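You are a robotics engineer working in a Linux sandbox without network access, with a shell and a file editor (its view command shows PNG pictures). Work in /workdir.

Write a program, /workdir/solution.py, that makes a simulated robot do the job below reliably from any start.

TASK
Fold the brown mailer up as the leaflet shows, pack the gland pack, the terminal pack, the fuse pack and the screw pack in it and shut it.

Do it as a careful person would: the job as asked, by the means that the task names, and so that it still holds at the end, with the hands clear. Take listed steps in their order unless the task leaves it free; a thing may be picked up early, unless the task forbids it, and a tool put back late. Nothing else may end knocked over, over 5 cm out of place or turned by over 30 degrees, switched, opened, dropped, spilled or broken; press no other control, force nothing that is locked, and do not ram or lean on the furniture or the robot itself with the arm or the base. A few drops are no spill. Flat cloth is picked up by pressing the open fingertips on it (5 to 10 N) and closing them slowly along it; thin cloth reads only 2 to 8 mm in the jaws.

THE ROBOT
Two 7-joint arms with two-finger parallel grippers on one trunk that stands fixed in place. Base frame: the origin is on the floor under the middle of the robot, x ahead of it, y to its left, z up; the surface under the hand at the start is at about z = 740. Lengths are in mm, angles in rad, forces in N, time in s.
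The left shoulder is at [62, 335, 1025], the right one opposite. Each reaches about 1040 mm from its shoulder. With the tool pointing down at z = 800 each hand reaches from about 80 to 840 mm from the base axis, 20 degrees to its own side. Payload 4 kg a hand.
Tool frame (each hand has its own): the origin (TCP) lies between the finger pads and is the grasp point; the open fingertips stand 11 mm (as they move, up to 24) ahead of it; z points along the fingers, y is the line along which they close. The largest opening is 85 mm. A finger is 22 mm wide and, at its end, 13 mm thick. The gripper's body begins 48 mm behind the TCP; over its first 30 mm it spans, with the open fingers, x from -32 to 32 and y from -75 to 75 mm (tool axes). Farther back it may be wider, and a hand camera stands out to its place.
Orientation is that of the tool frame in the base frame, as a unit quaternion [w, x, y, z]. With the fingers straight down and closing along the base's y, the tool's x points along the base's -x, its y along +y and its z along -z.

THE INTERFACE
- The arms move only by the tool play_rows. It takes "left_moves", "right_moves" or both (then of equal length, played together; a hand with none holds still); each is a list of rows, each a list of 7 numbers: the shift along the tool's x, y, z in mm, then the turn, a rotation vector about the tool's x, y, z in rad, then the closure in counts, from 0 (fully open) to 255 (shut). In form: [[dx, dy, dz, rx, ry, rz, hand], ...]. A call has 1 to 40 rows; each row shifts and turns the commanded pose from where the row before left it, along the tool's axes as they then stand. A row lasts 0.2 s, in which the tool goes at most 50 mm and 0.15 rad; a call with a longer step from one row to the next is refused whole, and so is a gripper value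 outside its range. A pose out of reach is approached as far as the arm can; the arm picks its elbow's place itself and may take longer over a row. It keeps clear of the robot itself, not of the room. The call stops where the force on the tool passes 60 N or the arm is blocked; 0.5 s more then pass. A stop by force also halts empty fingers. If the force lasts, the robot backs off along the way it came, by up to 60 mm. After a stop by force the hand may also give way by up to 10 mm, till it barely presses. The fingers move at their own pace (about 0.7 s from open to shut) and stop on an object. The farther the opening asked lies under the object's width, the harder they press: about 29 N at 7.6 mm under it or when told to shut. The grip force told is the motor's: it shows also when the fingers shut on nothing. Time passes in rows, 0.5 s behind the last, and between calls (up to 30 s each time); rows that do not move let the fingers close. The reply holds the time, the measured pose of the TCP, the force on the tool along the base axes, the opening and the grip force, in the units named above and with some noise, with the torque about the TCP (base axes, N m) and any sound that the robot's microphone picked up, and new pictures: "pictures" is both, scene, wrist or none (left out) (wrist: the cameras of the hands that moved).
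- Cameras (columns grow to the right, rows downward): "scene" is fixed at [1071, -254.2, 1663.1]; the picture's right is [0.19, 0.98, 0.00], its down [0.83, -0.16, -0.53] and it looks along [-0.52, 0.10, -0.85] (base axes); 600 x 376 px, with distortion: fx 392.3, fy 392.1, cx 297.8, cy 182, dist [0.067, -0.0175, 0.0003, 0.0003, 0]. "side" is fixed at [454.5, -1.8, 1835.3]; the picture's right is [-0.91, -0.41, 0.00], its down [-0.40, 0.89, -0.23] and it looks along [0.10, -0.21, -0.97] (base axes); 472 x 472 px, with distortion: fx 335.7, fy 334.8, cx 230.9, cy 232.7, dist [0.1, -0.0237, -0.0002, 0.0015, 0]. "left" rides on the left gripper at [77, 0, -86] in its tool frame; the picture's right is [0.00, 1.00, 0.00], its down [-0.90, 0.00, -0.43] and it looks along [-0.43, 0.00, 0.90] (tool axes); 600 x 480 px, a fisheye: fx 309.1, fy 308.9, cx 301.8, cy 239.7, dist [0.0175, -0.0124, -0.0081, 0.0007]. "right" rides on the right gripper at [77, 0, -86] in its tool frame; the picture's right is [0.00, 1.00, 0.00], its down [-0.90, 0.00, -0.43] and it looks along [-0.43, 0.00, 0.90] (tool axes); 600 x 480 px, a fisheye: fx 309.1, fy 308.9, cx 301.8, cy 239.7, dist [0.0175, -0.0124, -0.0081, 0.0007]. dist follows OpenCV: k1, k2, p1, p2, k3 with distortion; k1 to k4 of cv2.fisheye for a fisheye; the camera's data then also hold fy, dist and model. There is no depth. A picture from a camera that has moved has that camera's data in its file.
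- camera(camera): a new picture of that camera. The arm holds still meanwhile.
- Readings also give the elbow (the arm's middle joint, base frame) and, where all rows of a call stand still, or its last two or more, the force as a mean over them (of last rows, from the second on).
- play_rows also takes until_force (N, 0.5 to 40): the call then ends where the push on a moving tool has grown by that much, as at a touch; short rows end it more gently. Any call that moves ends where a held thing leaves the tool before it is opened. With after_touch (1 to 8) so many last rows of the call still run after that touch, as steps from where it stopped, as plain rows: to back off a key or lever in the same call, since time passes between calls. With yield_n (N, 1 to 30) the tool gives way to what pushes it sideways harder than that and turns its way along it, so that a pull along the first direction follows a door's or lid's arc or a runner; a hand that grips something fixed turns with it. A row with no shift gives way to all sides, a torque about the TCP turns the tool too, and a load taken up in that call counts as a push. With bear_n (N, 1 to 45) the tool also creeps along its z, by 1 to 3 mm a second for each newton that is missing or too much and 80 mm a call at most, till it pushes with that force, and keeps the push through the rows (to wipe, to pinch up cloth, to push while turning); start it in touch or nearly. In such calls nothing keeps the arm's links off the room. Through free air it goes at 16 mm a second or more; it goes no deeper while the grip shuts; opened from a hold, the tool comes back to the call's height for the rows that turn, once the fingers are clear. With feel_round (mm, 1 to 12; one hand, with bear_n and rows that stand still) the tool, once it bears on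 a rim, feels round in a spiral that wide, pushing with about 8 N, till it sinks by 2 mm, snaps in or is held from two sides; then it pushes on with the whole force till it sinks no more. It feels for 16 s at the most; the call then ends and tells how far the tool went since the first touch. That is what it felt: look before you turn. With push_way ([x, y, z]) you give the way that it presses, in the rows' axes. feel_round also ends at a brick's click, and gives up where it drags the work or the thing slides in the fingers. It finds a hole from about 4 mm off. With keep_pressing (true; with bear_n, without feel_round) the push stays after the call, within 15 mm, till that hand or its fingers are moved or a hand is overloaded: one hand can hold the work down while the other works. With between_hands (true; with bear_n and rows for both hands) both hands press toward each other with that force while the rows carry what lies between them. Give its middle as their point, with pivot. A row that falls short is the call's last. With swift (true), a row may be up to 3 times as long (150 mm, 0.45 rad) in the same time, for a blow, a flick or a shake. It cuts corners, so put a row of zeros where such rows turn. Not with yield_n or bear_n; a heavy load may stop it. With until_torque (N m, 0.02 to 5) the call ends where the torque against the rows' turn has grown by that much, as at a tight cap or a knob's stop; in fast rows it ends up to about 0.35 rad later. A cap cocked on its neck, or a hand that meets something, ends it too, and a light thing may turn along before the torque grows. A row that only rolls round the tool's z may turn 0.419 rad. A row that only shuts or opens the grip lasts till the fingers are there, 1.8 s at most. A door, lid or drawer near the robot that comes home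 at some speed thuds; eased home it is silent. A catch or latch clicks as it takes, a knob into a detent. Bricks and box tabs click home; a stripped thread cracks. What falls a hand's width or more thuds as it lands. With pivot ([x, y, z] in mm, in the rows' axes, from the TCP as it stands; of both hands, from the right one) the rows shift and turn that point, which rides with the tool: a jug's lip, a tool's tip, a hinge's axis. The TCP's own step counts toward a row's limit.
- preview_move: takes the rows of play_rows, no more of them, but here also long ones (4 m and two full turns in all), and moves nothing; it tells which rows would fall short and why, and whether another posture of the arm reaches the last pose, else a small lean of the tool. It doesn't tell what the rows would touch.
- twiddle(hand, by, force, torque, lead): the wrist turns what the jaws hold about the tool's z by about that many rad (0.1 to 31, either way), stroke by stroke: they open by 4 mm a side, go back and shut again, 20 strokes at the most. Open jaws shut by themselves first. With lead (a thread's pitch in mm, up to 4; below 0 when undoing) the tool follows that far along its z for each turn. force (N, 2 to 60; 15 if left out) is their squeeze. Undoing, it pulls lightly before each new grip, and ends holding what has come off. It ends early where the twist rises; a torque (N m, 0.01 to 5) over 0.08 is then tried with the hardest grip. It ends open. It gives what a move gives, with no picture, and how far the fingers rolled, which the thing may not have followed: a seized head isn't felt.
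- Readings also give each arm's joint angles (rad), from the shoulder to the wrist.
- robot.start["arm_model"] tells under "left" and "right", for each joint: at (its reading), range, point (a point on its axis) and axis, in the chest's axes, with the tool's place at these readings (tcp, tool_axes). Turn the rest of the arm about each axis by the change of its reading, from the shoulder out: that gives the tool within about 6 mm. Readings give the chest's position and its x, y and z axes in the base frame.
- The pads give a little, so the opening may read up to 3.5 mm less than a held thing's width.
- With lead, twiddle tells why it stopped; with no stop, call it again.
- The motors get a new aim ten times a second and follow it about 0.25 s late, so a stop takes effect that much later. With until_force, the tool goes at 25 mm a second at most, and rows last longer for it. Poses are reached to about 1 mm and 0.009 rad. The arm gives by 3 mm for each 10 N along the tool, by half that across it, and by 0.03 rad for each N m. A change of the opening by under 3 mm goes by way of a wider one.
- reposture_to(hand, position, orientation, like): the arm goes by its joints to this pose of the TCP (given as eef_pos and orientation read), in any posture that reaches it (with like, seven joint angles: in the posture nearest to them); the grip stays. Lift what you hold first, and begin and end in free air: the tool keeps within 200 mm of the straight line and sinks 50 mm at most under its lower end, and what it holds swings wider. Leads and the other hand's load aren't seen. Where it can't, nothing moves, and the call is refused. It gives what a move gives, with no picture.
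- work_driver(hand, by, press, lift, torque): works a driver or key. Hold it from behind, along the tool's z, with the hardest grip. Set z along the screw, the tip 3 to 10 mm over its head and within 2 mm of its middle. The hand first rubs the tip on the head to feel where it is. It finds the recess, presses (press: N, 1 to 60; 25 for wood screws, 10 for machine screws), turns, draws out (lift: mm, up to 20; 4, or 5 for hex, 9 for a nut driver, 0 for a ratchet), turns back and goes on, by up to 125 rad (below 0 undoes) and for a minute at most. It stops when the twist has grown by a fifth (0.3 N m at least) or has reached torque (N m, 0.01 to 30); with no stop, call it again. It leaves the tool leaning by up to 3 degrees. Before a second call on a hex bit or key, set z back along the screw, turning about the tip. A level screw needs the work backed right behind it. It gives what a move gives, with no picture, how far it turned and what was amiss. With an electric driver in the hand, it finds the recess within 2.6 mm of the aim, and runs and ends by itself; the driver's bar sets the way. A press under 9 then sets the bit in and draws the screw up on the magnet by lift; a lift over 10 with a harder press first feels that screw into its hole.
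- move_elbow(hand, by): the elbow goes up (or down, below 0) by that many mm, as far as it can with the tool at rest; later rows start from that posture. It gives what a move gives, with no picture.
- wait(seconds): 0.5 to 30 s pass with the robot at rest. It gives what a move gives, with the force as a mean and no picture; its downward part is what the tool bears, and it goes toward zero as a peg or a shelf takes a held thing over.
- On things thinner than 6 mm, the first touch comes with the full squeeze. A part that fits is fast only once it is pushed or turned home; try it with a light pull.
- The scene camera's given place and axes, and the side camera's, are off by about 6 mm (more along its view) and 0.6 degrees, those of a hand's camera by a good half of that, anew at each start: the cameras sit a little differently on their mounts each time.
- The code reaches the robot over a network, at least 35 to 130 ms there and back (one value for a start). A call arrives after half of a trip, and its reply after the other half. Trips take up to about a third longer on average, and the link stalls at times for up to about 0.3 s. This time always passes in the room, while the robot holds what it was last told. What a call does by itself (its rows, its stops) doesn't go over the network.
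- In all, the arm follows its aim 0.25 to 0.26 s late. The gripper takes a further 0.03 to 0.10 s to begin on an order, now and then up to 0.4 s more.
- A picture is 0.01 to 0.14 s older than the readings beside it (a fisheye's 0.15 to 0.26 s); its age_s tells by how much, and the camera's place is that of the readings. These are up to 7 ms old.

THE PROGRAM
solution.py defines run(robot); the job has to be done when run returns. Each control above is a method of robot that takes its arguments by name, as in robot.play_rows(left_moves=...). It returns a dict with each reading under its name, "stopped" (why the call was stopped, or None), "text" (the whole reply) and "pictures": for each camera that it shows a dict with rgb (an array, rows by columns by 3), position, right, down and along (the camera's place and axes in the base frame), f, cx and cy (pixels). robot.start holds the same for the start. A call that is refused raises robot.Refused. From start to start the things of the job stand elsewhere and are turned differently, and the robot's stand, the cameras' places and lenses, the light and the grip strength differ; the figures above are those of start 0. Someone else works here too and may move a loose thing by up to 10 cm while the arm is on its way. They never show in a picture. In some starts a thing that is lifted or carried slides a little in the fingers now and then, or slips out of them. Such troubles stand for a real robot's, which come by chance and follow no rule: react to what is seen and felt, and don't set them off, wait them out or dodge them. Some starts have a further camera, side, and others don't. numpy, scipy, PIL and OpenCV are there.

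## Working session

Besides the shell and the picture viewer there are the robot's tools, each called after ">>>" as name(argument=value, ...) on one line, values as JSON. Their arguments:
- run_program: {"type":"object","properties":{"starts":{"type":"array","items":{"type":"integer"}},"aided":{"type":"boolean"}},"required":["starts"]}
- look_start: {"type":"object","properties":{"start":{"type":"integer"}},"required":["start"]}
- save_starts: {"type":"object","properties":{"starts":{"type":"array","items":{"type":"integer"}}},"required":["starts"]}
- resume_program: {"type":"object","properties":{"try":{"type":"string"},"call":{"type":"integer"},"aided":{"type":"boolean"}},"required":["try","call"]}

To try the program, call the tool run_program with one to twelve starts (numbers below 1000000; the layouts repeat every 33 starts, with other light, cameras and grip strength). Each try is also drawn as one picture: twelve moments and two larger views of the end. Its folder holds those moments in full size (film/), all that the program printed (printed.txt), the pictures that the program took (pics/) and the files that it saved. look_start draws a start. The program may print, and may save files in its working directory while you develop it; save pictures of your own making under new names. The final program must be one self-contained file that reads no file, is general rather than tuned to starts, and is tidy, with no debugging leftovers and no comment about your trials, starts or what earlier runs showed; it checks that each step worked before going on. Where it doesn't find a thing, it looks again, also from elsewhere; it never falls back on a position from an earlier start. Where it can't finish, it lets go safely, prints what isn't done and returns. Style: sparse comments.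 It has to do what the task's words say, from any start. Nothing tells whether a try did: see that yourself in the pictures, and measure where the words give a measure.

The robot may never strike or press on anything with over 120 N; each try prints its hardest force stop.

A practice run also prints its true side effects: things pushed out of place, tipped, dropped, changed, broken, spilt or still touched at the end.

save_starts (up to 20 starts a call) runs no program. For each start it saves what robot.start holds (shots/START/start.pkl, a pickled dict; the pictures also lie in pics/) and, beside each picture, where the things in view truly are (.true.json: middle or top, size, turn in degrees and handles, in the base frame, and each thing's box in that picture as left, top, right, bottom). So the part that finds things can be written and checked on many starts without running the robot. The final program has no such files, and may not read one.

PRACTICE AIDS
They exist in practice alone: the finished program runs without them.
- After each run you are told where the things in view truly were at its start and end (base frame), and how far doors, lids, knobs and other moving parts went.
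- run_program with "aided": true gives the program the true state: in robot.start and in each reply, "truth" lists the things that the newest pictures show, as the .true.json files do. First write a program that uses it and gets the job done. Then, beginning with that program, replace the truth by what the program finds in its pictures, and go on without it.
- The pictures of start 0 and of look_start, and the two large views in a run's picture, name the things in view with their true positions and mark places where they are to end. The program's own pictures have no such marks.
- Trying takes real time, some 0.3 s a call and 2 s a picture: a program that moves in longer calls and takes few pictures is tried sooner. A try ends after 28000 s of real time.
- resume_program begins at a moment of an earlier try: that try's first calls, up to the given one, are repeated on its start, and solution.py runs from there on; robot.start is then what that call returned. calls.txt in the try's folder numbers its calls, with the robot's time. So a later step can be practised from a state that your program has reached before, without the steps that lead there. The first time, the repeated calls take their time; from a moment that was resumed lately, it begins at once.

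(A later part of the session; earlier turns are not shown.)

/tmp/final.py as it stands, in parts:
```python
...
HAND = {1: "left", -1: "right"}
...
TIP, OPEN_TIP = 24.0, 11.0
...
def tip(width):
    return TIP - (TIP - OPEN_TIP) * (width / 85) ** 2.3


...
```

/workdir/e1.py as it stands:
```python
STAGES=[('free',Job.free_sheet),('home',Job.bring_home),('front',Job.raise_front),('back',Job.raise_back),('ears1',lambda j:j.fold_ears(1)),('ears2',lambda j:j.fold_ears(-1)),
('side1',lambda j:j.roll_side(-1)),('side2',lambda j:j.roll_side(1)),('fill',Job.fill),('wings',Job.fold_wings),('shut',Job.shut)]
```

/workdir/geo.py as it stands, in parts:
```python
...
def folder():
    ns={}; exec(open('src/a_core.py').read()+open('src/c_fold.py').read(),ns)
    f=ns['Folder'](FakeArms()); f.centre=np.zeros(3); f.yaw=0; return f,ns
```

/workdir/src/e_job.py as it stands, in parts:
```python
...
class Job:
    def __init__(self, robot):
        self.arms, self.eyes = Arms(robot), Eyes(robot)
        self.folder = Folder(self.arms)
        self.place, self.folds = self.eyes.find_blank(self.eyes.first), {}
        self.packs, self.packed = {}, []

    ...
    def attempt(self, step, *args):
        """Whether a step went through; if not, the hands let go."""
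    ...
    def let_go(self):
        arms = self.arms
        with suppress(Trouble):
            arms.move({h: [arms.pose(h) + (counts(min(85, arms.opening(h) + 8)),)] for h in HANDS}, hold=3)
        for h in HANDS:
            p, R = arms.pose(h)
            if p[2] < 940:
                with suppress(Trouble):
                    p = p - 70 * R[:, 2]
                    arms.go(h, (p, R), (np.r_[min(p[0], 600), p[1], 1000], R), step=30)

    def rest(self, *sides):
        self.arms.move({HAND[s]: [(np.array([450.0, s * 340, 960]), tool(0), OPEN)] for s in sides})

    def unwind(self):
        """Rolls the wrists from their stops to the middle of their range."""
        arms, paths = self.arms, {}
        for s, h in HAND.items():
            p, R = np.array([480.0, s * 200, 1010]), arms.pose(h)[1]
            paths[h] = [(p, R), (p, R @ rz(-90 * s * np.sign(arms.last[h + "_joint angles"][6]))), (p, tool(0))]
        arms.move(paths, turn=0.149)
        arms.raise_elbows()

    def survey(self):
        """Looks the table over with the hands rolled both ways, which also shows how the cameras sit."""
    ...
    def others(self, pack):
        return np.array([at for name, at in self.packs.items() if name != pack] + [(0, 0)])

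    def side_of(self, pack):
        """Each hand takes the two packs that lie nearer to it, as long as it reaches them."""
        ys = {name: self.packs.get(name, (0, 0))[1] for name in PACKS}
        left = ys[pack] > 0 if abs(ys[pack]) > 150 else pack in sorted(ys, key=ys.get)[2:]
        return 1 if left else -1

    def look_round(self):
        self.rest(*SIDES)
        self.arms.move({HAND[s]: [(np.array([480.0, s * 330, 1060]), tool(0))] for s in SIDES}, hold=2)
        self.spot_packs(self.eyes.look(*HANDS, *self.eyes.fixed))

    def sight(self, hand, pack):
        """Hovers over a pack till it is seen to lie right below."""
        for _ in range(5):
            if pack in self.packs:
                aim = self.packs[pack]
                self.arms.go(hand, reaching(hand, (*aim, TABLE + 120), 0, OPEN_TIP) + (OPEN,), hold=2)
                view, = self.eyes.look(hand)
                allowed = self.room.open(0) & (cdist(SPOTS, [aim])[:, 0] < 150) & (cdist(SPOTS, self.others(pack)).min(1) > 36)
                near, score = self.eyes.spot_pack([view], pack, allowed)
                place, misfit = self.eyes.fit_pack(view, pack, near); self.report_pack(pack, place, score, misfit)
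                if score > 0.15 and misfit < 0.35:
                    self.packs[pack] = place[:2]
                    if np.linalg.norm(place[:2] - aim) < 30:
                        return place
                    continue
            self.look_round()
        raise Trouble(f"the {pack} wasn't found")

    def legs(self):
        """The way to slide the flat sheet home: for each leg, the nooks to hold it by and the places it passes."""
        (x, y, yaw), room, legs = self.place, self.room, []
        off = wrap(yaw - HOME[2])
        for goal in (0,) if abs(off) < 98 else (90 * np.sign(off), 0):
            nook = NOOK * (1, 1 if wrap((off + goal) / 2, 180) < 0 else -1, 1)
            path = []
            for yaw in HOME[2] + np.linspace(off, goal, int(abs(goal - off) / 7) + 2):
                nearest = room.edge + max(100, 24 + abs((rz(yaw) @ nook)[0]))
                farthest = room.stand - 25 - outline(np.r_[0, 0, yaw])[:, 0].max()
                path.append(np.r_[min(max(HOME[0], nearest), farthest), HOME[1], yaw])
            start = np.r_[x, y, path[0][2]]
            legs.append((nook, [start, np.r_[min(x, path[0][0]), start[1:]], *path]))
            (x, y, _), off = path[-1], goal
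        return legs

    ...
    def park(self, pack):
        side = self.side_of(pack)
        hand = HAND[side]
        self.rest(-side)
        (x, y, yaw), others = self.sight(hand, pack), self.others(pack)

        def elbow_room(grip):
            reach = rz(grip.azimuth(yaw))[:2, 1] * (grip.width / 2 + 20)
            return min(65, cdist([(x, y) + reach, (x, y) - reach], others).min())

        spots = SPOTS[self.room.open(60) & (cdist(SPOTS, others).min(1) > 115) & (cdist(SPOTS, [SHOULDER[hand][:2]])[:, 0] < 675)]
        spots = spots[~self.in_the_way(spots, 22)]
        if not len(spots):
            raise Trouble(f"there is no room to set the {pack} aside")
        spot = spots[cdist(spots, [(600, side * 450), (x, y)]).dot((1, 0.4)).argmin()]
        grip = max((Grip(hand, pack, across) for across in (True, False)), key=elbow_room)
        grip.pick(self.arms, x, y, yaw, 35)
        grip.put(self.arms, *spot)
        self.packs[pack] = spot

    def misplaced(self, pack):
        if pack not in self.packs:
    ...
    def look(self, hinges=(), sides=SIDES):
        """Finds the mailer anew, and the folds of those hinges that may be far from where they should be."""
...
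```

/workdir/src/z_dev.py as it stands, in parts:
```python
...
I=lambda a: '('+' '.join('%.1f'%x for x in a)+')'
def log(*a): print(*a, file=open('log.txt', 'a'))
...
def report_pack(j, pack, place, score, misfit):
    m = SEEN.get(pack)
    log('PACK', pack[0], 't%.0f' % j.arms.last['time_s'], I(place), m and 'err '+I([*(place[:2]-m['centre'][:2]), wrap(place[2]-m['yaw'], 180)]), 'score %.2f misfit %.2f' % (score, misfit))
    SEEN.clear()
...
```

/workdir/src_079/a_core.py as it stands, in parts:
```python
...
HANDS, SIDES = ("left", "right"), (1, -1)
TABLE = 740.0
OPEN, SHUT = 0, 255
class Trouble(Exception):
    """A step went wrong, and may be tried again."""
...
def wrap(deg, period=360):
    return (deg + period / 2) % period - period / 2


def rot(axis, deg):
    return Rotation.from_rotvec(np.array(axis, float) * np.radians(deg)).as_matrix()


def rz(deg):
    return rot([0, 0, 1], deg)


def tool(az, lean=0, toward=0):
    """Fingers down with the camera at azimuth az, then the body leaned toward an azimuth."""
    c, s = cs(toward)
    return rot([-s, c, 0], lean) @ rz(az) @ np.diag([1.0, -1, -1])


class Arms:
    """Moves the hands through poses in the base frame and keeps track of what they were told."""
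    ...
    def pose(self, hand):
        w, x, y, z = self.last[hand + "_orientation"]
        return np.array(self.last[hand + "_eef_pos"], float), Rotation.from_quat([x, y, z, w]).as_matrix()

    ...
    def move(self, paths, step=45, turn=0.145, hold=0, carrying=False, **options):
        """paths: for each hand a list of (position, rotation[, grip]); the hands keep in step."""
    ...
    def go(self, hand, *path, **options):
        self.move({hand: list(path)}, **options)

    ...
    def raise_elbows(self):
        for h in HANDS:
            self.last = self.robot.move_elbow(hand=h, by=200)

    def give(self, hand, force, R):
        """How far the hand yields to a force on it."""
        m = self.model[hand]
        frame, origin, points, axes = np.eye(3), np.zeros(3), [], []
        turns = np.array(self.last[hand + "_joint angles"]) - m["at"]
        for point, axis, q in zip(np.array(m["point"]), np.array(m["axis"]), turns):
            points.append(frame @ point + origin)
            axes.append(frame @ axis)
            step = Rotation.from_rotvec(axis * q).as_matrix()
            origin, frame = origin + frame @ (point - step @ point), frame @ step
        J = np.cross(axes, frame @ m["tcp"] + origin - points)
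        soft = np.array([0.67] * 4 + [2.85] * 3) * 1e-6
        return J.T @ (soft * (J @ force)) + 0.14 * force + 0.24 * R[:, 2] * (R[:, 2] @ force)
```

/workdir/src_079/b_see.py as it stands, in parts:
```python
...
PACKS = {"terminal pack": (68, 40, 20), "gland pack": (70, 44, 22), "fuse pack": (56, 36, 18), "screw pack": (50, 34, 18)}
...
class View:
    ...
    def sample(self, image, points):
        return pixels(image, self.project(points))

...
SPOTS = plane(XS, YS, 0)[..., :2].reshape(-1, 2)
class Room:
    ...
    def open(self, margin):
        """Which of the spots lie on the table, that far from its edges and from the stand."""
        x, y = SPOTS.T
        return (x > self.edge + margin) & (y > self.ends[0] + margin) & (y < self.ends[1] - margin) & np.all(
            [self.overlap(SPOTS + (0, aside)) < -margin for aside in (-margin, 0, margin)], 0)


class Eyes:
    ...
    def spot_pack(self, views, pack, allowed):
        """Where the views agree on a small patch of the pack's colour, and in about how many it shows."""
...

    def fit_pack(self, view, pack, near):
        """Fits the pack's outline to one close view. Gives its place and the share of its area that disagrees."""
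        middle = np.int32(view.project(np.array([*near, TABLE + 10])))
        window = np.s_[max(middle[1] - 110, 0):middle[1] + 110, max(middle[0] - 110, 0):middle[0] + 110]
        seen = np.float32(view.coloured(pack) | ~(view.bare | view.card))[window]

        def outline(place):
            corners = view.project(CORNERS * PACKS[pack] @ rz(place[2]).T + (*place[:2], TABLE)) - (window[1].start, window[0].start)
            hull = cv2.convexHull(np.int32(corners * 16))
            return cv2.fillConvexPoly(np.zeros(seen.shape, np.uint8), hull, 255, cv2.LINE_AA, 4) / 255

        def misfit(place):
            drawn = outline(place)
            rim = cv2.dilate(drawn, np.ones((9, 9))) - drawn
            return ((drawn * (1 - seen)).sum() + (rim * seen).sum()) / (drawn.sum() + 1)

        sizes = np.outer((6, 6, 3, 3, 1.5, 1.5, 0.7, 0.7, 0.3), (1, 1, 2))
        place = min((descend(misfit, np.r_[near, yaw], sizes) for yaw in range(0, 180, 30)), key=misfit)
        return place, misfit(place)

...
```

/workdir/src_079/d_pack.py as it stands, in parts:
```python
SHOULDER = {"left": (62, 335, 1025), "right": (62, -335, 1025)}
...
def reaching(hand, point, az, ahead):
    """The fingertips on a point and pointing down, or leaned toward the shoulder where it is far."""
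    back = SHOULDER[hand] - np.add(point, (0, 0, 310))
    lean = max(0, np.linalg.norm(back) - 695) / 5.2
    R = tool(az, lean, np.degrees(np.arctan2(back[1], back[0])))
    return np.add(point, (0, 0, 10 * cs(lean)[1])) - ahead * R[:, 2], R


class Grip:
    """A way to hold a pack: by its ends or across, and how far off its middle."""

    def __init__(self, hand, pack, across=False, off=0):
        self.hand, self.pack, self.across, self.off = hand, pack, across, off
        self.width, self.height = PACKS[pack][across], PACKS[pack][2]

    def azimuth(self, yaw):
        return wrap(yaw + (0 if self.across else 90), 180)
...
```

```bash
cd /workdir && python3 - <<'E'
import re
s=open('src/a_core.py').read()
s=s.replace('''    def give(self, hand, force, R):''','''    def unflip(self, hand):
        """Brings an arm that is bent over backward at the shoulder into its usual posture."""
        if self.last[hand + "_joint angles"][1] < 0:
            with suppress(self.robot.Refused):
                self.last = self.robot.reposture_to(hand=hand, position=self.last[hand + "_eef_pos"], orientation=self.last[hand + "_orientation"],
                                                    like=[0, 0.5, 0, 1.5, 0, 1.2, -0.5])
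                self.aim[hand] = self.pose(hand)

    def give(self, hand, force, R):''')
open('src/a_core.py','w').write(s)

s=open('src/b_see.py').read()
s=s.replace('''    def fit_pack(self, view, pack, near):''','''    def fit_pack(self, view, pack, near, size):''').replace("CORNERS * PACKS[pack] @","CORNERS * size @")
open('src/b_see.py','w').write(s)

s=open('src/d_pack.py').read()
s=s.replace('''class Grip:''','''def feel_height(arms, hand, x, y, yaw, lowest):
    def at(height):
        return reaching(hand, (x, y, TABLE + height), wrap(yaw + 90, 180), TIP) + (SHUT,)

    arms.go(hand, at(85), hold=2)
    with suppress(Trouble):
        arms.go(hand, at(lowest), step=5, until_force=4)
    p, R = arms.pose(hand)
    arms.go(hand, at(100))
    return (p + TIP * R[:, 2])[2] - TABLE


def tip_over(arms, hand, x, y, facing, size):
    """Takes a standing pack by its ends and tips it backward, so that the side that faces this way comes up."""
    (width, thickness, height), way, az = size, rz(facing)[:, 0], wrap(facing, 180)
    foot, axis = (x, y, TABLE) - way * thickness / 2, -rz(facing)[:, 1]
    R = rot(axis, -25) @ tool(az, np.interp(np.hypot(*(SHOULDER[hand][:2] - foot[:2])), (350, 620), (0, 25)), az + 180)

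    def at(deg=0, back=0):
        turn = rot(axis, deg)
        return foot + (0, 0, deg / 25) + turn @ (way * thickness / 2 + (0, 0, height - 15) - (tip(width) + back) * R[:, 2]), turn @ R

    arms.go(hand, at(0, 70) + (OPEN,))
    arms.go(hand, at(), step=10, until_force=9)
    arms.go(hand, at() + (SHUT,), hold=3)
    arms.go(hand, *[at(deg) for deg in range(10, 51, 10)])
    arms.go(hand, at(50) + (OPEN,), hold=4)
    arms.go(hand, at(50, 80))


class Grip:''')
open('src/d_pack.py','w').write(s)

s=open('src/e_job.py').read()
s=s.replace("self.packs, self.packed = {}, []","self.packs, self.packed, self.fumbled = {}, [], set()")
s=s.replace('''tool(0), OPEN)] for s in sides})

    def unwind''','''tool(0), OPEN)] for s in sides})
        for s in sides:
            self.arms.unflip(HAND[s])

    def unwind''')
s=s.replace('''np.array([480.0, s * 200, 1010]), arms.pose(h)[1]''','''np.array([480.0, s * 260, 1010]), arms.pose(h)[1]''')
s=s.replace('''        arms.move(paths, turn=0.149)
        arms.raise_elbows()''','''        arms.move(paths, turn=0.149)
        for h in HANDS:
            arms.unflip(h)
        arms.raise_elbows()''')
old=s[s.index("    def sight(self"):s.index("    def legs(self")]
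new='''    def hover(self, hand, spot):
        self.arms.go(hand, reaching(hand, (*spot, TABLE + 120), 0, OPEN_TIP) + (OPEN,), hold=2)
        return self.eyes.look(hand)[0]

    def lay_flat(self, hand, pack, view, place):
        """Lays a pack that has come to stand on its side or end down again, label up. Tells whether it stood."""
        length, width, thickness = PACKS[pack]
        height = feel_height(self.arms, hand, *place, thickness + 7); log("HEIGHT %.1f" % height)
        if height < thickness + 11:
            return False
        size = (length, thickness, width) if height < (length + width) / 2 else (width, thickness, length)
        x, y, yaw = self.eyes.fit_pack(view, pack, place[:2], size)[0]
        face = np.array([[(0.5, a, z) for a in np.linspace(-0.4, 0.4, 20)] for z in np.linspace(0.15, 0.85, 12)]) * (thickness, size[0], size[2])

        def printed(facing):
            view = self.hover(hand, (x - 60, y) + 110 * rz(facing)[:2, 0]); log("FACE", I((x, y, facing)), view.sample(view.light, face @ rz(facing).T + (x, y, TABLE)).std(1).mean())
            return view.sample(view.light, face @ rz(facing).T + (x, y, TABLE)).std(1).mean()

        tip_over(self.arms, hand, x, y, max((yaw - 90, yaw + 90), key=printed), size)
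        return True

    def sight(self, hand, pack):
        """Hovers over a pack till it is seen to lie flat and right below."""
        for _ in range(7):
            if pack in self.packs:
                aim = self.packs[pack]
                view = self.hover(hand, aim)
                allowed = self.room.open(0) & (cdist(SPOTS, [aim])[:, 0] < 150) & (cdist(SPOTS, self.others(pack)).min(1) > 36)
                near, score = self.eyes.spot_pack([view], pack, allowed)
                place, misfit = self.eyes.fit_pack(view, pack, near, PACKS[pack]); self.report_pack(pack, place, score, misfit)
                if score > 0.15 and misfit < (0.45 if pack in self.fumbled else 0.35):
                    self.packs[pack] = place[:2]
                    if np.linalg.norm(place[:2] - aim) < 30 and not (pack in self.fumbled and self.lay_flat(hand, pack, view, place)):
                        self.fumbled.add(pack)
                        return place
                    continue
            self.look_round()
        self.fumbled.add(pack)
        raise Trouble(f"the {pack} wasn't found")

'''
s=s.replace(old,new)
s=s.replace('''        self.packs[pack] = spot
''','''        self.packs[pack] = spot
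        self.fumbled.remove(pack)
''')
open('src/e_job.py','w').write(s)
E
cat > e_stand.py <<'E'
def stand_up(j, pack, across, sign):
    side=j.side_of(pack); hand=HAND[side]; j.rest(-side); arms=j.arms
    x,y,yaw=j.sight(hand,pack); L,W,H=PACKS[pack]; w,h=(W,L) if across else (L,W)
    az=wrap(yaw+(0 if across else 90),180); facing=az+(0 if sign>0 else 180); way=rz(facing)[:,0]; axis=rz(facing)[:,1]
    foot=np.array([x,y,TABLE])+way*h/2; R=rot(axis,-40)@tool(az,8,az+180)
    def at(deg,back=0):
        t=rot(axis,deg); return foot+(0,0,min(deg,20)/8)+t@(-way*(h-12)+(0,0,H-8)-(tip(w)+back)*R[:,2]),t@R
    arms.go(hand,at(0,70)+(OPEN,)); arms.go(hand,at(0),step=10); arms.go(hand,at(0)+(SHUT,),hold=3)
    arms.go(hand,*[at(d) for d in range(8,89,8)]); arms.go(hand,at(88)+(OPEN,),hold=4); arms.go(hand,at(88,80))
def stand_all(j):
    for p,a,s in (('terminal pack',False,1),('gland pack',True,-1),('fuse pack',False,-1),('screw pack',True,1)): j.attempt(stand_up,j,p,a,s)
    j.survey()
def relay(j):
    for p in PACKS:
        side=j.side_of(p); j.rest(-side); j.attempt(j.sight,HAND[side],p)
    j.survey()
STAGES=[('free',Job.free_sheet),('stand',stand_all),('lay',relay),('home',Job.bring_home)]
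E
cp e_stand.py e1.py; python3 mk.py; cp e_main.py e1.py
```

```text
(no output)
```

>>> run_program(starts=[54,48], aided=true)

```text
start 54: the program ran to its end; ended at 102 s after 51 calls; force stops 0; side effects: none; picture: runs/084_start54/film.png
truly, at the start (base frame, mm): brown mailer middle [487.0, 82.0, 741.0], turned -56.0 degrees; gland pack middle [461.0, 369.0, 751.0], turned 17.0 degrees; brown mailer inside top [491.0, 84.0, 743.0], turned -56.0 degrees; terminal pack middle [675.0, -175.0, 750.0], turned 4.0 degrees; fuse pack middle [561.0, 390.0, 749.0], turned -65.0 degrees; screw pack middle [429.0, -153.0, 749.0], turned -43.0 degrees; brown mailer left back ear middle [493.0, 241.0, 741.0], turned to 0.0 degrees (shut 90.0, open 0.0); brown mailer right front ear middle [482.0, -77.0, 741.0], turned to -0.0 degrees (shut 90.0, open 0.0); brown mailer left wall top middle [392.0, 222.0, 741.0], turned to 0.0 degrees (shut 90.0, open 0.0); brown mailer left outer wall middle [411.0, 194.0, 741.0], turned to 0.0 degrees (shut 90.0, open 0.0); brown mailer left inner wall middle [372.0, 251.0, 741.0], turned to 0.0 degrees (shut 90.0, open 0.0); brown mailer left lid wing middle [580.0, 285.0, 741.0], turned to 0.0 degrees (shut 90.0, open 0.0); brown mailer right outer wall middle [563.0, -29.0, 741.0], turned to 0.0 degrees (shut 90.0, open 0.0); brown mailer front wall middle [409.0, 28.0, 741.0], turned to 0.0 degrees (shut 90.0, open 0.0); brown mailer right wall top middle [583.0, -58.0, 741.0], turned to 0.0 degrees (shut 90.0, open 0.0); brown mailer back wall middle [566.0, 136.0, 741.0], turned to -0.0 degrees (shut 90.0, open 0.0)
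truly, at the end (base frame, mm): brown mailer middle [487.0, 82.0, 741.0], turned -56.0 degrees; gland pack middle [461.0, 370.0, 751.0], turned 17.0 degrees; brown mailer inside top [491.0, 84.0, 743.0], turned -56.0 degrees; terminal pack middle [675.0, -175.0, 750.0], turned 4.0 degrees; fuse pack middle [536.0, 376.0, 758.0], turned -63.0 degrees; screw pack middle [454.0, -176.0, 765.0], turned 136.0 degrees; brown mailer left back ear middle [493.0, 241.0, 741.0], turned to 0.0 degrees (shut 90.0, open 0.0); brown mailer right front ear middle [482.0, -77.0, 741.0], turned to -0.0 degrees (shut 90.0, open 0.0); brown mailer left lid wing middle [580.0, 285.0, 741.0], turned to 0.0 degrees (shut 90.0, open 0.0); brown mailer left wall top middle [392.0, 222.0, 741.0], turned to 0.0 degrees (shut 90.0, open 0.0); brown mailer left outer wall middle [411.0, 194.0, 741.0], turned to 0.0 degrees (shut 90.0, open 0.0); brown mailer right wall top middle [583.0, -58.0, 741.0], turned to 0.0 degrees (shut 90.0, open 0.0); brown mailer right outer wall middle [563.0, -29.0, 741.0], turned to 0.0 degrees (shut 90.0, open 0.0); brown mailer left inner wall middle [372.0, 251.0, 741.0], turned to 0.0 degrees (shut 90.0, open 0.0); brown mailer right inner wall middle [602.0, -87.0, 741.0], turned to 0.0 degrees (shut 90.0, open 0.0); brown mailer back wall middle [566.0, 136.0, 741.0], turned to -0.0 degrees (shut 90.0, open 0.0)
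truly, parts that move: brown mailer left back ear turns from 90 (shut) to 0 (open) degrees: 0 at the start, 0 to 0 on the way, 0 at the end; brown mailer right front ear turns from 90 (shut) to 0 (open) degrees: -0 at the start, -0 to -0 on the way, -0 at the end; brown mailer left wall top turns from 90 (shut) to 0 (open) degrees: 0 at the start, 0 to 0 on the way, 0 at the end; brown mailer left outer wall turns from 90 (shut) to 0 (open) degrees: 0 at the start, 0 to 0 on the way, 0 at the end; brown mailer left inner wall turns from 90 (shut) to 0 (open) degrees: 0 at the start, 0 to 0 on the way, 0 at the end; brown mailer left lid wing turns from 90 (shut) to 0 (open) degrees: 0 at the start, 0 to 0 on the way, 0 at the end; brown mailer right outer wall turns from 90 (shut) to 0 (open) degrees: 0 at the start, 0 to 0 on the way, 0 at the end; brown mailer front wall turns from 90 (shut) to 0 (open) degrees: 0 at the start, 0 to 0 on the way, 0 at the end
AGAIN the right hand fell short by 6 mm and 4 degrees t41
AGAIN the left hand fell short by 37 mm and 29 degrees t58
AGAIN the left hand fell short by 58 mm and 0 degrees t79
TROUBLE in stand the left hand fell short by 1 mm and 16 degrees

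start 48: the program ran to its end; ended at 427 s after 235 calls; force stops 0; side effects: none; picture: runs/084_start48/film.png
truly, at the start (base frame, mm): brown mailer middle [584.0, -179.0, 741.0], turned 39.0 degrees; gland pack middle [524.0, 319.0, 751.0], turned -113.0 degrees; brown mailer inside top [581.0, -176.0, 743.0], turned 39.0 degrees; terminal pack middle [451.0, -450.0, 750.0], turned 124.0 degrees; fuse pack middle [686.0, 201.0, 749.0], turned 5.0 degrees; screw pack middle [563.0, -421.0, 749.0], turned -121.0 degrees; brown mailer right lid wing middle [553.0, 42.0, 741.0], turned to 0.0 degrees (shut 90.0, open 0.0); brown mailer tuck flap middle [408.0, 38.0, 741.0], turned to -0.0 degrees (shut 90.0, open 0.0); brown mailer lid middle [464.0, -32.0, 741.0], turned to 0.0 degrees (shut 90.0, open 0.0); brown mailer right back ear middle [624.0, -25.0, 741.0], turned to 0.0 degrees (shut 90.0, open 0.0); brown mailer left inner wall middle [425.0, -308.0, 741.0], turned to 0.0 degrees (shut 90.0, open 0.0); brown mailer left wall top middle [452.0, -286.0, 741.0], turned to 0.0 degrees (shut 90.0, open 0.0); brown mailer back wall middle [523.0, -105.0, 741.0], turned to -0.0 degrees (shut 90.0, open 0.0); brown mailer left outer wall middle [479.0, -264.0, 741.0], turned to 0.0 degrees (shut 90.0, open 0.0); brown mailer left front ear middle [543.0, -334.0, 741.0], turned to -0.0 degrees (shut 90.0, open 0.0); brown mailer left back ear middle [424.0, -187.0, 741.0], turned to 0.0 degrees (shut 90.0, open 0.0)
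truly, at the end (base frame, mm): brown mailer middle [509.0, -3.0, 742.0], turned 91.0 degrees; gland pack middle [611.0, 446.0, 751.0], turned 180.0 degrees; brown mailer inside top [505.0, -3.0, 743.0], turned 91.0 degrees; terminal pack middle [629.0, -520.0, 750.0], turned 90.0 degrees; fuse pack middle [696.0, 363.0, 749.0], turned 0.0 degrees; screw pack middle [635.0, -405.0, 749.0], turned 180.0 degrees; brown mailer right inner wall middle [507.0, 201.0, 742.0], turned to 0.0 degrees (shut 90.0, open 0.0); brown mailer left inner wall middle [511.0, -207.0, 742.0], turned to -0.0 degrees (shut 90.0, open 0.0); brown mailer left wall top middle [511.0, -173.0, 742.0], turned to 0.9 degrees (shut 90.0, open 0.0); brown mailer right wall top middle [507.0, 167.0, 742.0], turned to 0.2 degrees (shut 90.0, open 0.0); brown mailer left outer wall middle [510.0, -138.0, 742.0], turned to -0.0 degrees (shut 90.0, open 0.0); brown mailer right outer wall middle [508.0, 132.0, 742.0], turned to -0.0 degrees (shut 90.0, open 0.0); brown mailer left back ear middle [416.0, -133.0, 742.0], turned to 0.1 degrees (shut 90.0, open 0.0); brown mailer right back ear middle [414.0, 124.0, 742.0], turned to 0.1 degrees (shut 90.0, open 0.0); brown mailer left front ear middle [605.0, -131.0, 742.0], turned to 1.0 degrees (shut 90.0, open 0.0); brown mailer right front ear middle [602.0, 126.0, 742.0], turned to 0.0 degrees (shut 90.0, open 0.0)
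truly, parts that move: brown mailer right lid wing turns from 90 (shut) to 0 (open) degrees: 0 at the start, 0 to 0 on the way, 0 at the end; brown mailer tuck flap turns from 90 (shut) to 0 (open) degrees: -0 at the start, -0 to -0 on the way, -0 at the end; brown mailer lid turns from 90 (shut) to 0 (open) degrees: 0 at the start, 0 to 0 on the way, 0 at the end; brown mailer right back ear turns from 90 (shut) to 0 (open) degrees: 0 at the start, 0 to 0.1 on the way, 0.1 at the end; brown mailer left inner wall turns from 90 (shut) to 0 (open) degrees: 0 at the start, 0 to 0 on the way, -0 at the end; brown mailer left wall top turns from 90 (shut) to 0 (open) degrees: 0 at the start, 0 to 0.9 on the way, 0.9 at the end; brown mailer back wall turns from 90 (shut) to 0 (open) degrees: -0 at the start, -0 to -0 on the way, -0 at the end; brown mailer left outer wall turns from 90 (shut) to 0 (open) degrees: 0 at the start, -0.1 to 0 on the way, -0 at the end
reached home
```

```bash
cd /workdir && f=$(find runs/084_start54 -name joints.txt); cut -c1-260 $f | sed -n '1,10p;14,24p'; f=$(find runs/084_start48 -name joints.txt); cut -c1-260 $f | head -4; grep -E "PACK|HEIGHT|FACE|AGAIN|--" $(find runs/084_start48 -name log.txt) | cut -c1-120
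```

```text
play_rows 6.1 | [ 479  259 1010] 2.66 -0.41 2.29 1.62 0.31 1.26 -0.43 o85.3 | [ 479 -259 1010] 0.20 0.31 0.05 1.60 -0.02 1.23 -0.15 o85.2 
reposture_to 13.7 | [ 479  259 1009] -0.04 0.33 -0.27 1.59 0.09 1.24 -0.26 o85.3 | [ 480 -259 1009] 0.20 0.31 0.05 1.60 -0.02 1.23 -0.14 o85.2 
move_elbow 14.6 | [ 479  259 1009] -0.04 0.33 -0.27 1.59 0.09 1.24 -0.26 o85.3 | [ 480 -259 1009] 0.20 0.31 0.05 1.60 -0.02 1.23 -0.14 o85.2 
move_elbow 15.4 | [ 479  259 1009] -0.04 0.33 -0.27 1.59 0.09 1.24 -0.26 o85.3 | [ 480 -259 1009] 0.20 0.31 0.05 1.60 -0.02 1.23 -0.14 o85.2 
play_rows 17.6 | [487 269 980] -0.05 0.37 -0.26 1.64 0.10 1.15 -0.24 o85.3 | [ 488 -113  980] 0.46 0.46 -0.01 1.48 0.01 1.20 -0.47 o85.2 
play_rows 21.3 | [488 270 979] -0.27 0.41 -0.58 1.63 0.24 1.16 1.12 o85.3 | [ 487 -106  979] 0.25 0.49 -0.36 1.46 0.18 1.22 0.86 o85.2 
play_rows 24.2 | [487 271 980] -0.06 0.38 -0.27 1.63 0.10 1.16 -0.24 o85.3 | [ 488 -109  980] 0.46 0.47 -0.01 1.47 0.00 1.22 -0.48 o85.2 
play_rows 27.2 | [488 270 979] 0.17 0.36 0.06 1.64 -0.03 1.14 -1.59 o85.3 | [ 488 -110  980] 0.68 0.47 0.32 1.48 -0.15 1.22 -1.82 o85.2 
play_rows 33.8 | [449 340 959] -0.18 0.29 -0.19 1.81 0.07 1.04 -0.04 o85.3 | [ 488 -110  980] 0.68 0.47 0.32 1.48 -0.15 1.22 -1.81 o85.2 
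play_rows 36.9 | [449 340 959] -0.18 0.30 -0.19 1.81 0.07 1.04 -0.04 o85.3 | [ 669 -174  868] 0.23 0.91 -0.03 1.01 0.03 1.22 -0.26 o85.2 
play_rows 47.0 | [450 339 960] -0.17 0.30 -0.19 1.81 0.07 1.04 -0.04 o85.3 | [ 450 -339  958] -0.30 0.31 -0.36 1.81 0.12 1.04 -0.09 o85.2 
play_rows 48.5 | [460 359 869] -0.20 0.45 -0.16 1.92 0.10 0.77 -0.02 o85.3 | [ 450 -339  958] -0.30 0.31 -0.35 1.80 0.12 1.04 -0.10 o85.2 
play_rows 50.9 | [528 388 832] -0.20 1.02 -0.07 1.06 -0.02 1.62 -0.14 o85.3 | [ 451 -339  959] -0.30 0.31 -0.35 1.80 0.12 1.04 -0.10 o85.2 
play_rows 53.0 | [492 378 772] -0.20 1.04 -0.07 1.25 -0.02 1.42 -0.14 o85.3 | [ 450 -339  958] -0.30 0.31 -0.35 1.80 0.12 1.04 -0.10 o85.2 
play_rows 54.4 | [492 379 772] -0.20 1.03 -0.07 1.26 -0.01 1.40 -0.14 o44.0 | [ 450 -339  958] -0.30 0.31 -0.35 1.80 0.12 1.04 -0.10 o85.2 
play_rows 57.7 | [433 361 817] 0.08 0.46 0.06 2.52 -0.39 -0.32 0.08 o44.0 | [ 450 -339  958] -0.30 0.31 -0.35 1.80 0.12 1.04 -0.10 o85.2 
play_rows 59.0 | [433 361 817] 0.08 0.46 0.06 2.52 -0.39 -0.32 0.08 o52.0 | [ 450 -339  958] -0.30 0.31 -0.35 1.80 0.12 1.04 -0.10 o85.2 
play_rows 62.6 | [ 402  351 1000] -0.23 -0.15 -0.27 2.27 -2.93 -0.56 2.65 o52.0 | [ 452 -339  958] -0.30 0.32 -0.35 1.80 0.12 1.04 -0.09 o85.2 
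play_rows 63.4 | [ 402  351 1000] -0.23 -0.14 -0.27 2.27 -2.92 -0.56 2.64 o52.0 | [ 450 -340  961] -0.29 0.31 -0.35 1.80 0.13 1.05 -0.11 o85.2 
play_rows 65.4 | [559 385 868] -0.48 0.73 -0.63 1.56 -2.66 -1.02 2.85 o85.4 | [ 450 -340  961] -0.29 0.31 -0.35 1.80 0.13 1.05 -0.11 o85.2 
play_rows 67.6 | [608 411 828] -0.35 1.35 -0.75 0.46 -2.64 -1.96 2.70 o85.4 | [ 450 -340  961] -0.29 0.31 -0.35 1.80 0.13 1.05 -0.11 o85.2 
play_rows 6.3 | [ 480  260 1011] 0.21 0.31 0.07 1.60 -0.03 1.23 -0.13 o85.3 | [ 479 -259 1010] 2.71 -0.38 2.38 1.62 0.27 1.25 -0.38 o85.4 
reposture_to 14.1 | [ 480  260 1011] 0.21 0.31 0.07 1.60 -0.03 1.23 -0.13 o85.3 | [ 479 -259 1010] -0.02 0.33 -0.25 1.60 0.08 1.23 -0.24 o85.4 
move_elbow 15.1 | [ 480  260 1011] 0.21 0.31 0.07 1.60 -0.03 1.23 -0.13 o85.3 | [ 479 -259 1010] -0.02 0.33 -0.25 1.60 0.08 1.23 -0.24 o85.4 
move_elbow 16.1 | [ 480  260 1011] 0.21 0.31 0.07 1.60 -0.03 1.23 -0.13 o85.3 | [ 479 -259 1010] -0.02 0.33 -0.25 1.60 0.08 1.23 -0.24 o85.4 
-- free
-- stand
PACK t t38 (450.5 -450.7 124.4) err (-0.5 -0.7 0.4) score 0.91 misfit 0.02
PACK g t56 (523.6 318.5 67.4) err (-0.4 -0.5 0.4) score 0.90 misfit 0.05
PACK f t72 (686.3 199.3 5.0) err (0.3 -1.7 0.0) score 0.77 misfit 0.17
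PACK s t92 (562.7 -421.3 60.0) err (-0.3 -0.3 1.0) score 0.73 misfit 0.05
-- lay
PACK t t128 (475.5 -427.5 102.0) err (-0.5 -0.5 0.0) score 1.00 misfit 0.02
HEIGHT 27.0
PACK g t137 (492.5 277.3 -1.4) err (-14.5 0.3 -69.4) score 0.86 misfit 0.20
HEIGHT 69.9
FACE (506.8 275.5 -111.8) 0.22303404
FACE (506.8 275.5 68.2) 0.080747835
PACK g t166 (524.3 312.0 66.6) err (0.3 -2.0 -0.4) score 0.78 misfit 0.08
PACK g t168 (523.7 312.3 66.6) err (-0.3 -1.7 -0.4) score 0.93 misfit 0.07
HEIGHT 29.9
PACK f t178 (686.3 223.5 15.2) err (1.3 -2.5 10.2) score 0.41 misfit 0.33
HEIGHT 35.7
FACE (685.1 226.8 -78.0) 0.104423165
FACE (685.1 226.8 102.0) 0.15014313
PACK f t209 (692.5 202.3 192.0) err (0.5 -1.7 -1.0) score 0.75 misfit 0.21
HEIGHT 24.8
PACK s t221 (573.3 -389.3 141.8) err (-6.7 3.7 80.8) score 0.38 misfit 0.38
PACK s t223 (570.7 -394.2 -1.6) err (-9.3 -1.2 -62.6) score 0.46 misfit 0.24
HEIGHT 49.7
FACE (579.4 -393.5 62.4) 0.17650813
FACE (579.4 -393.5 242.4) 0.011134118
PACK s t253 (566.1 -420.5 64.6) err (0.1 0.5 -0.4) score 0.73 misfit 0.06
HEIGHT 24.8
-- home
PACK t t283 (476.2 -427.2 102.0) err (0.2 -0.2 0.0) score 1.00 misfit 0.03
HEIGHT 25.4
PACK g t305 (524.0 312.3 66.6) err (0.0 -1.7 -0.4) score 0.94 misfit 0.04
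HEIGHT 28.5
PACK f t329 (692.5 202.5 12.0) err (0.5 -1.5 -1.0) score 0.74 misfit 0.20
HEIGHT 24.4
PACK s t355 (566.1 -420.5 65.2) err (0.1 0.5 0.2) score 0.69 misfit 0.05
HEIGHT 24.7
```

```bash
cd /workdir && python3 - <<'E'
s=open('src/a_core.py').read()
s=s.replace('''bent over backward at the shoulder into''','''bent over backward at the shoulder or the wrist into''').replace('''if self.last[hand + "_joint angles"][1] < 0:''','''if min(self.last[hand + "_joint angles"][1::4]) < 0 and self.pose(hand)[0][2] > 930:''')
open('src/a_core.py','w').write(s)
s=open('src/d_pack.py').read()
s=s.replace("(350, 620), (0, 25))","(300, 640), (-12, 25))")
open('src/d_pack.py','w').write(s)
s=open('src/e_job.py').read()
s=s.replace('''1000], R), step=30)
''','''1000], R), step=30)
            arms.unflip(h)
''')
open('src/e_job.py','w').write(s)
E
rm -rf src_084; cp -r src src_084; ls lm; for r in runs/07[4-8]*; do f=$(find $r -name log.txt); echo "$r $(grep -E 'DEPTH|LEVER' $f | head -3 | tr '\n' ' ' | cut -c1-250)"; done
```

```text
a.py
b.py
model.py
runs/074_start17 DEPTH 42 (797.4 22.5 8.7) (536.0 6.0 308.0) DEPTH 39 (797.4 22.5 8.7) (531.7 5.5 307.7) LEVER (797.4 22.5 8.7) depth 39 from 1 to 173 score 492 -1 (826.1 -165.3) (544.3 -162.9) 
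runs/074_start2 DEPTH 13 (809.4 81.0 0.0) (554.0 -42.0 316.0) DEPTH 17 (809.4 81.0 0.0) (554.3 -39.9 314.7) LEVER (809.4 81.0 0.0) depth 17 from -72 to 58 score 383 -1 (809.4 -109.0) (489.5 -109.5) 
runs/074_start27 DEPTH 65 (787.0 -88.5 1.5) (542.0 -60.0 272.0) DEPTH 66 (787.0 -88.5 1.5) (542.7 -57.5 270.4) LEVER (787.0 -88.5 1.5) depth 66 from -59 to 138 score 389 -1 (792.0 -278.4) (506.1 -271.9) 
runs/074_start30 DEPTH 52 (855.0 -33.8 -5.2) (584.0 -102.0 252.0) DEPTH 48 (855.0 -33.8 -5.2) (579.6 -106.0 252.5) LEVER (855.0 -33.8 -5.2) depth 48 from -215 to -65 score 351 1 (872.2 155.5) (607.8 109.5) 
runs/075_start1 DEPTH 39 (780.5 -18.8 9.0) (596.0 -138.0 16.0) DEPTH 37 (780.5 -18.8 9.0) (593.8 -136.5 14.8) LEVER (780.5 -18.8 9.0) depth 37 from -127 to -5 score 390 1 (447.6 -144.2) (791.8 -89.9) 125 
runs/075_start23 DEPTH 52 (754.5 -121.5 -14.3) (518.0 -54.0 288.0) DEPTH 54 (754.5 -121.5 -14.3) (518.9 -54.0 287.7) LEVER (754.5 -121.5 -14.3) depth 55 from -14 to 201 score 624 1 (461.9 -210.8) (705.6 -313.4) 125 
runs/075_start27 DEPTH 65 (786.4 -90.0 1.7) (542.0 -60.0 272.0) DEPTH 67 (786.4 -90.0 1.7) (542.4 -57.4 270.3) LEVER (786.4 -90.0 1.7) depth 67 from -66 to 151 score 502 1 (450.2 -198.9) (792.3 -287.9) 125 
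runs/075_start30 DEPTH 52 (855.0 -33.8 -5.2) (584.0 -102.0 252.0) DEPTH 48 (855.0 -33.8 -5.2) (579.7 -106.0 252.5) LEVER (855.0 -33.8 -5.2) depth 48 from -221 to -62 score 438 -1 (532.1 52.0) (871.3 145.5) 125 
runs/076_start1 DEPTH 39 (779.6 -18.8 9.5) (596.0 -138.0 16.0) DEPTH 37 (779.6 -18.8 9.5) (593.9 -136.5 14.8) LEVER (779.6 -18.8 9.5) depth 37 from -127 to -6 score 391 1 (378.3 -158.3) (791.5 -89.8) 125 
runs/076_start23 DEPTH 48 (761.4 -114.0 -13.8) (518.0 -54.0 288.0) DEPTH 49 (761.4 -114.0 -13.8) (518.1 -53.3 287.8) LEVER (761.4 -114.0 -13.8) depth 50 from -19 to 188 score 618 1 (461.2 -210.2) (714.2 -306.3) 125 
runs/076_start27 DEPTH 64 (787.9 -90.0 1.8) (542.0 -60.0 272.0) DEPTH 66 (787.9 -90.0 1.8) (542.8 -57.4 270.4) LEVER (787.9 -90.0 1.8) depth 66 from -61 to 145 score 494 1 (450.7 -199.0) (794.1 -287.9) 125 
runs/076_start30 DEPTH 53 (854.4 -33.8 -5.2) (584.0 -102.0 252.0) DEPTH 48 (854.4 -33.8 -5.2) (579.3 -106.1 252.5) LEVER (854.4 -33.8 -5.2) depth 48 from -221 to -62 score 437 -1 (531.6 52.0) (870.7 145.5) 125 
runs/077_start23 DEPTH 48 (761.4 -114.0 -13.8) (518.0 -54.0 288.0) DEPTH 49 (761.4 -114.0 -13.8) (518.3 -53.4 287.8) LEVER (761.4 -114.0 -13.8) depth 50 from -19 to 188 score 617 1 (461.4 -210.2) (714.2 -306.3) 125 
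runs/077_start27 DEPTH 65 (787.0 -90.0 1.7) (542.0 -60.0 272.0) DEPTH 66 (787.0 -90.0 1.7) (542.7 -57.5 270.4) LEVER (787.0 -90.0 1.7) depth 67 from -66 to 151 score 503 1 (450.6 -199.1) (792.9 -287.9) 125 
runs/077_start28 DEPTH 10 (806.6 13.5 9.8) (584.0 -216.0 248.0) DEPTH 8 (806.6 13.5 9.8) (581.8 -214.4 247.7) LEVER (806.6 13.5 9.8) depth 9 from -225 to -175 score 392 -1 (535.8 -57.9) (791.3 102.2) 125 
runs/077_start6 DEPTH 23 (857.6 54.0 7.5) (584.0 96.0 240.0) DEPTH 25 (857.6 54.0 7.5) (584.2 87.7 241.6) LEVER (857.6 54.0 7.5) depth 26 from -92 to 56 score 527 -1 (512.3 173.2) (831.8 250.3) 125 
runs/078_start1 DEPTH 39 (780.5 -18.8 9.0) (596.0 -138.0 16.0) DEPTH 37 (780.5 -18.8 9.0) (593.9 -136.7 14.8) LEVER (780.5 -18.8 9.0) depth 37 from -127 to -6 score 391 1 (447.7 -144.3) (791.8 -89.9) 125 
runs/078_start28 DEPTH 9 (808.4 5.2 9.8) (584.0 -216.0 248.0) DEPTH 7 (808.4 5.2 9.8) (581.7 -214.5 247.7) LEVER (808.4 5.2 9.8) depth 8 from -222 to -167 score 388 1 (473.2 -252.1) (842.1 -189.9) 125 
runs/078_start30 DEPTH 52 (855.0 -33.8 -5.2) (584.0 -102.0 252.0) DEPTH 48 (855.0 -33.8 -5.2) (579.5 -106.3 252.5) LEVER (855.0 -33.8 -5.2) depth 48 from -222 to -62 score 438 -1 (531.9 51.7) (871.3 145.5) 125 
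runs/078_start6 DEPTH 23 (858.4 54.8 6.8) (584.0 96.0 240.0) DEPTH 25 (858.4 54.8 6.8) (584.3 87.7 241.6) LEVER (858.4 54.8 6.8) depth 26 from -93 to 56 score 396 -1 (506.8 -24.1) (862.7 19.0) 125 
```

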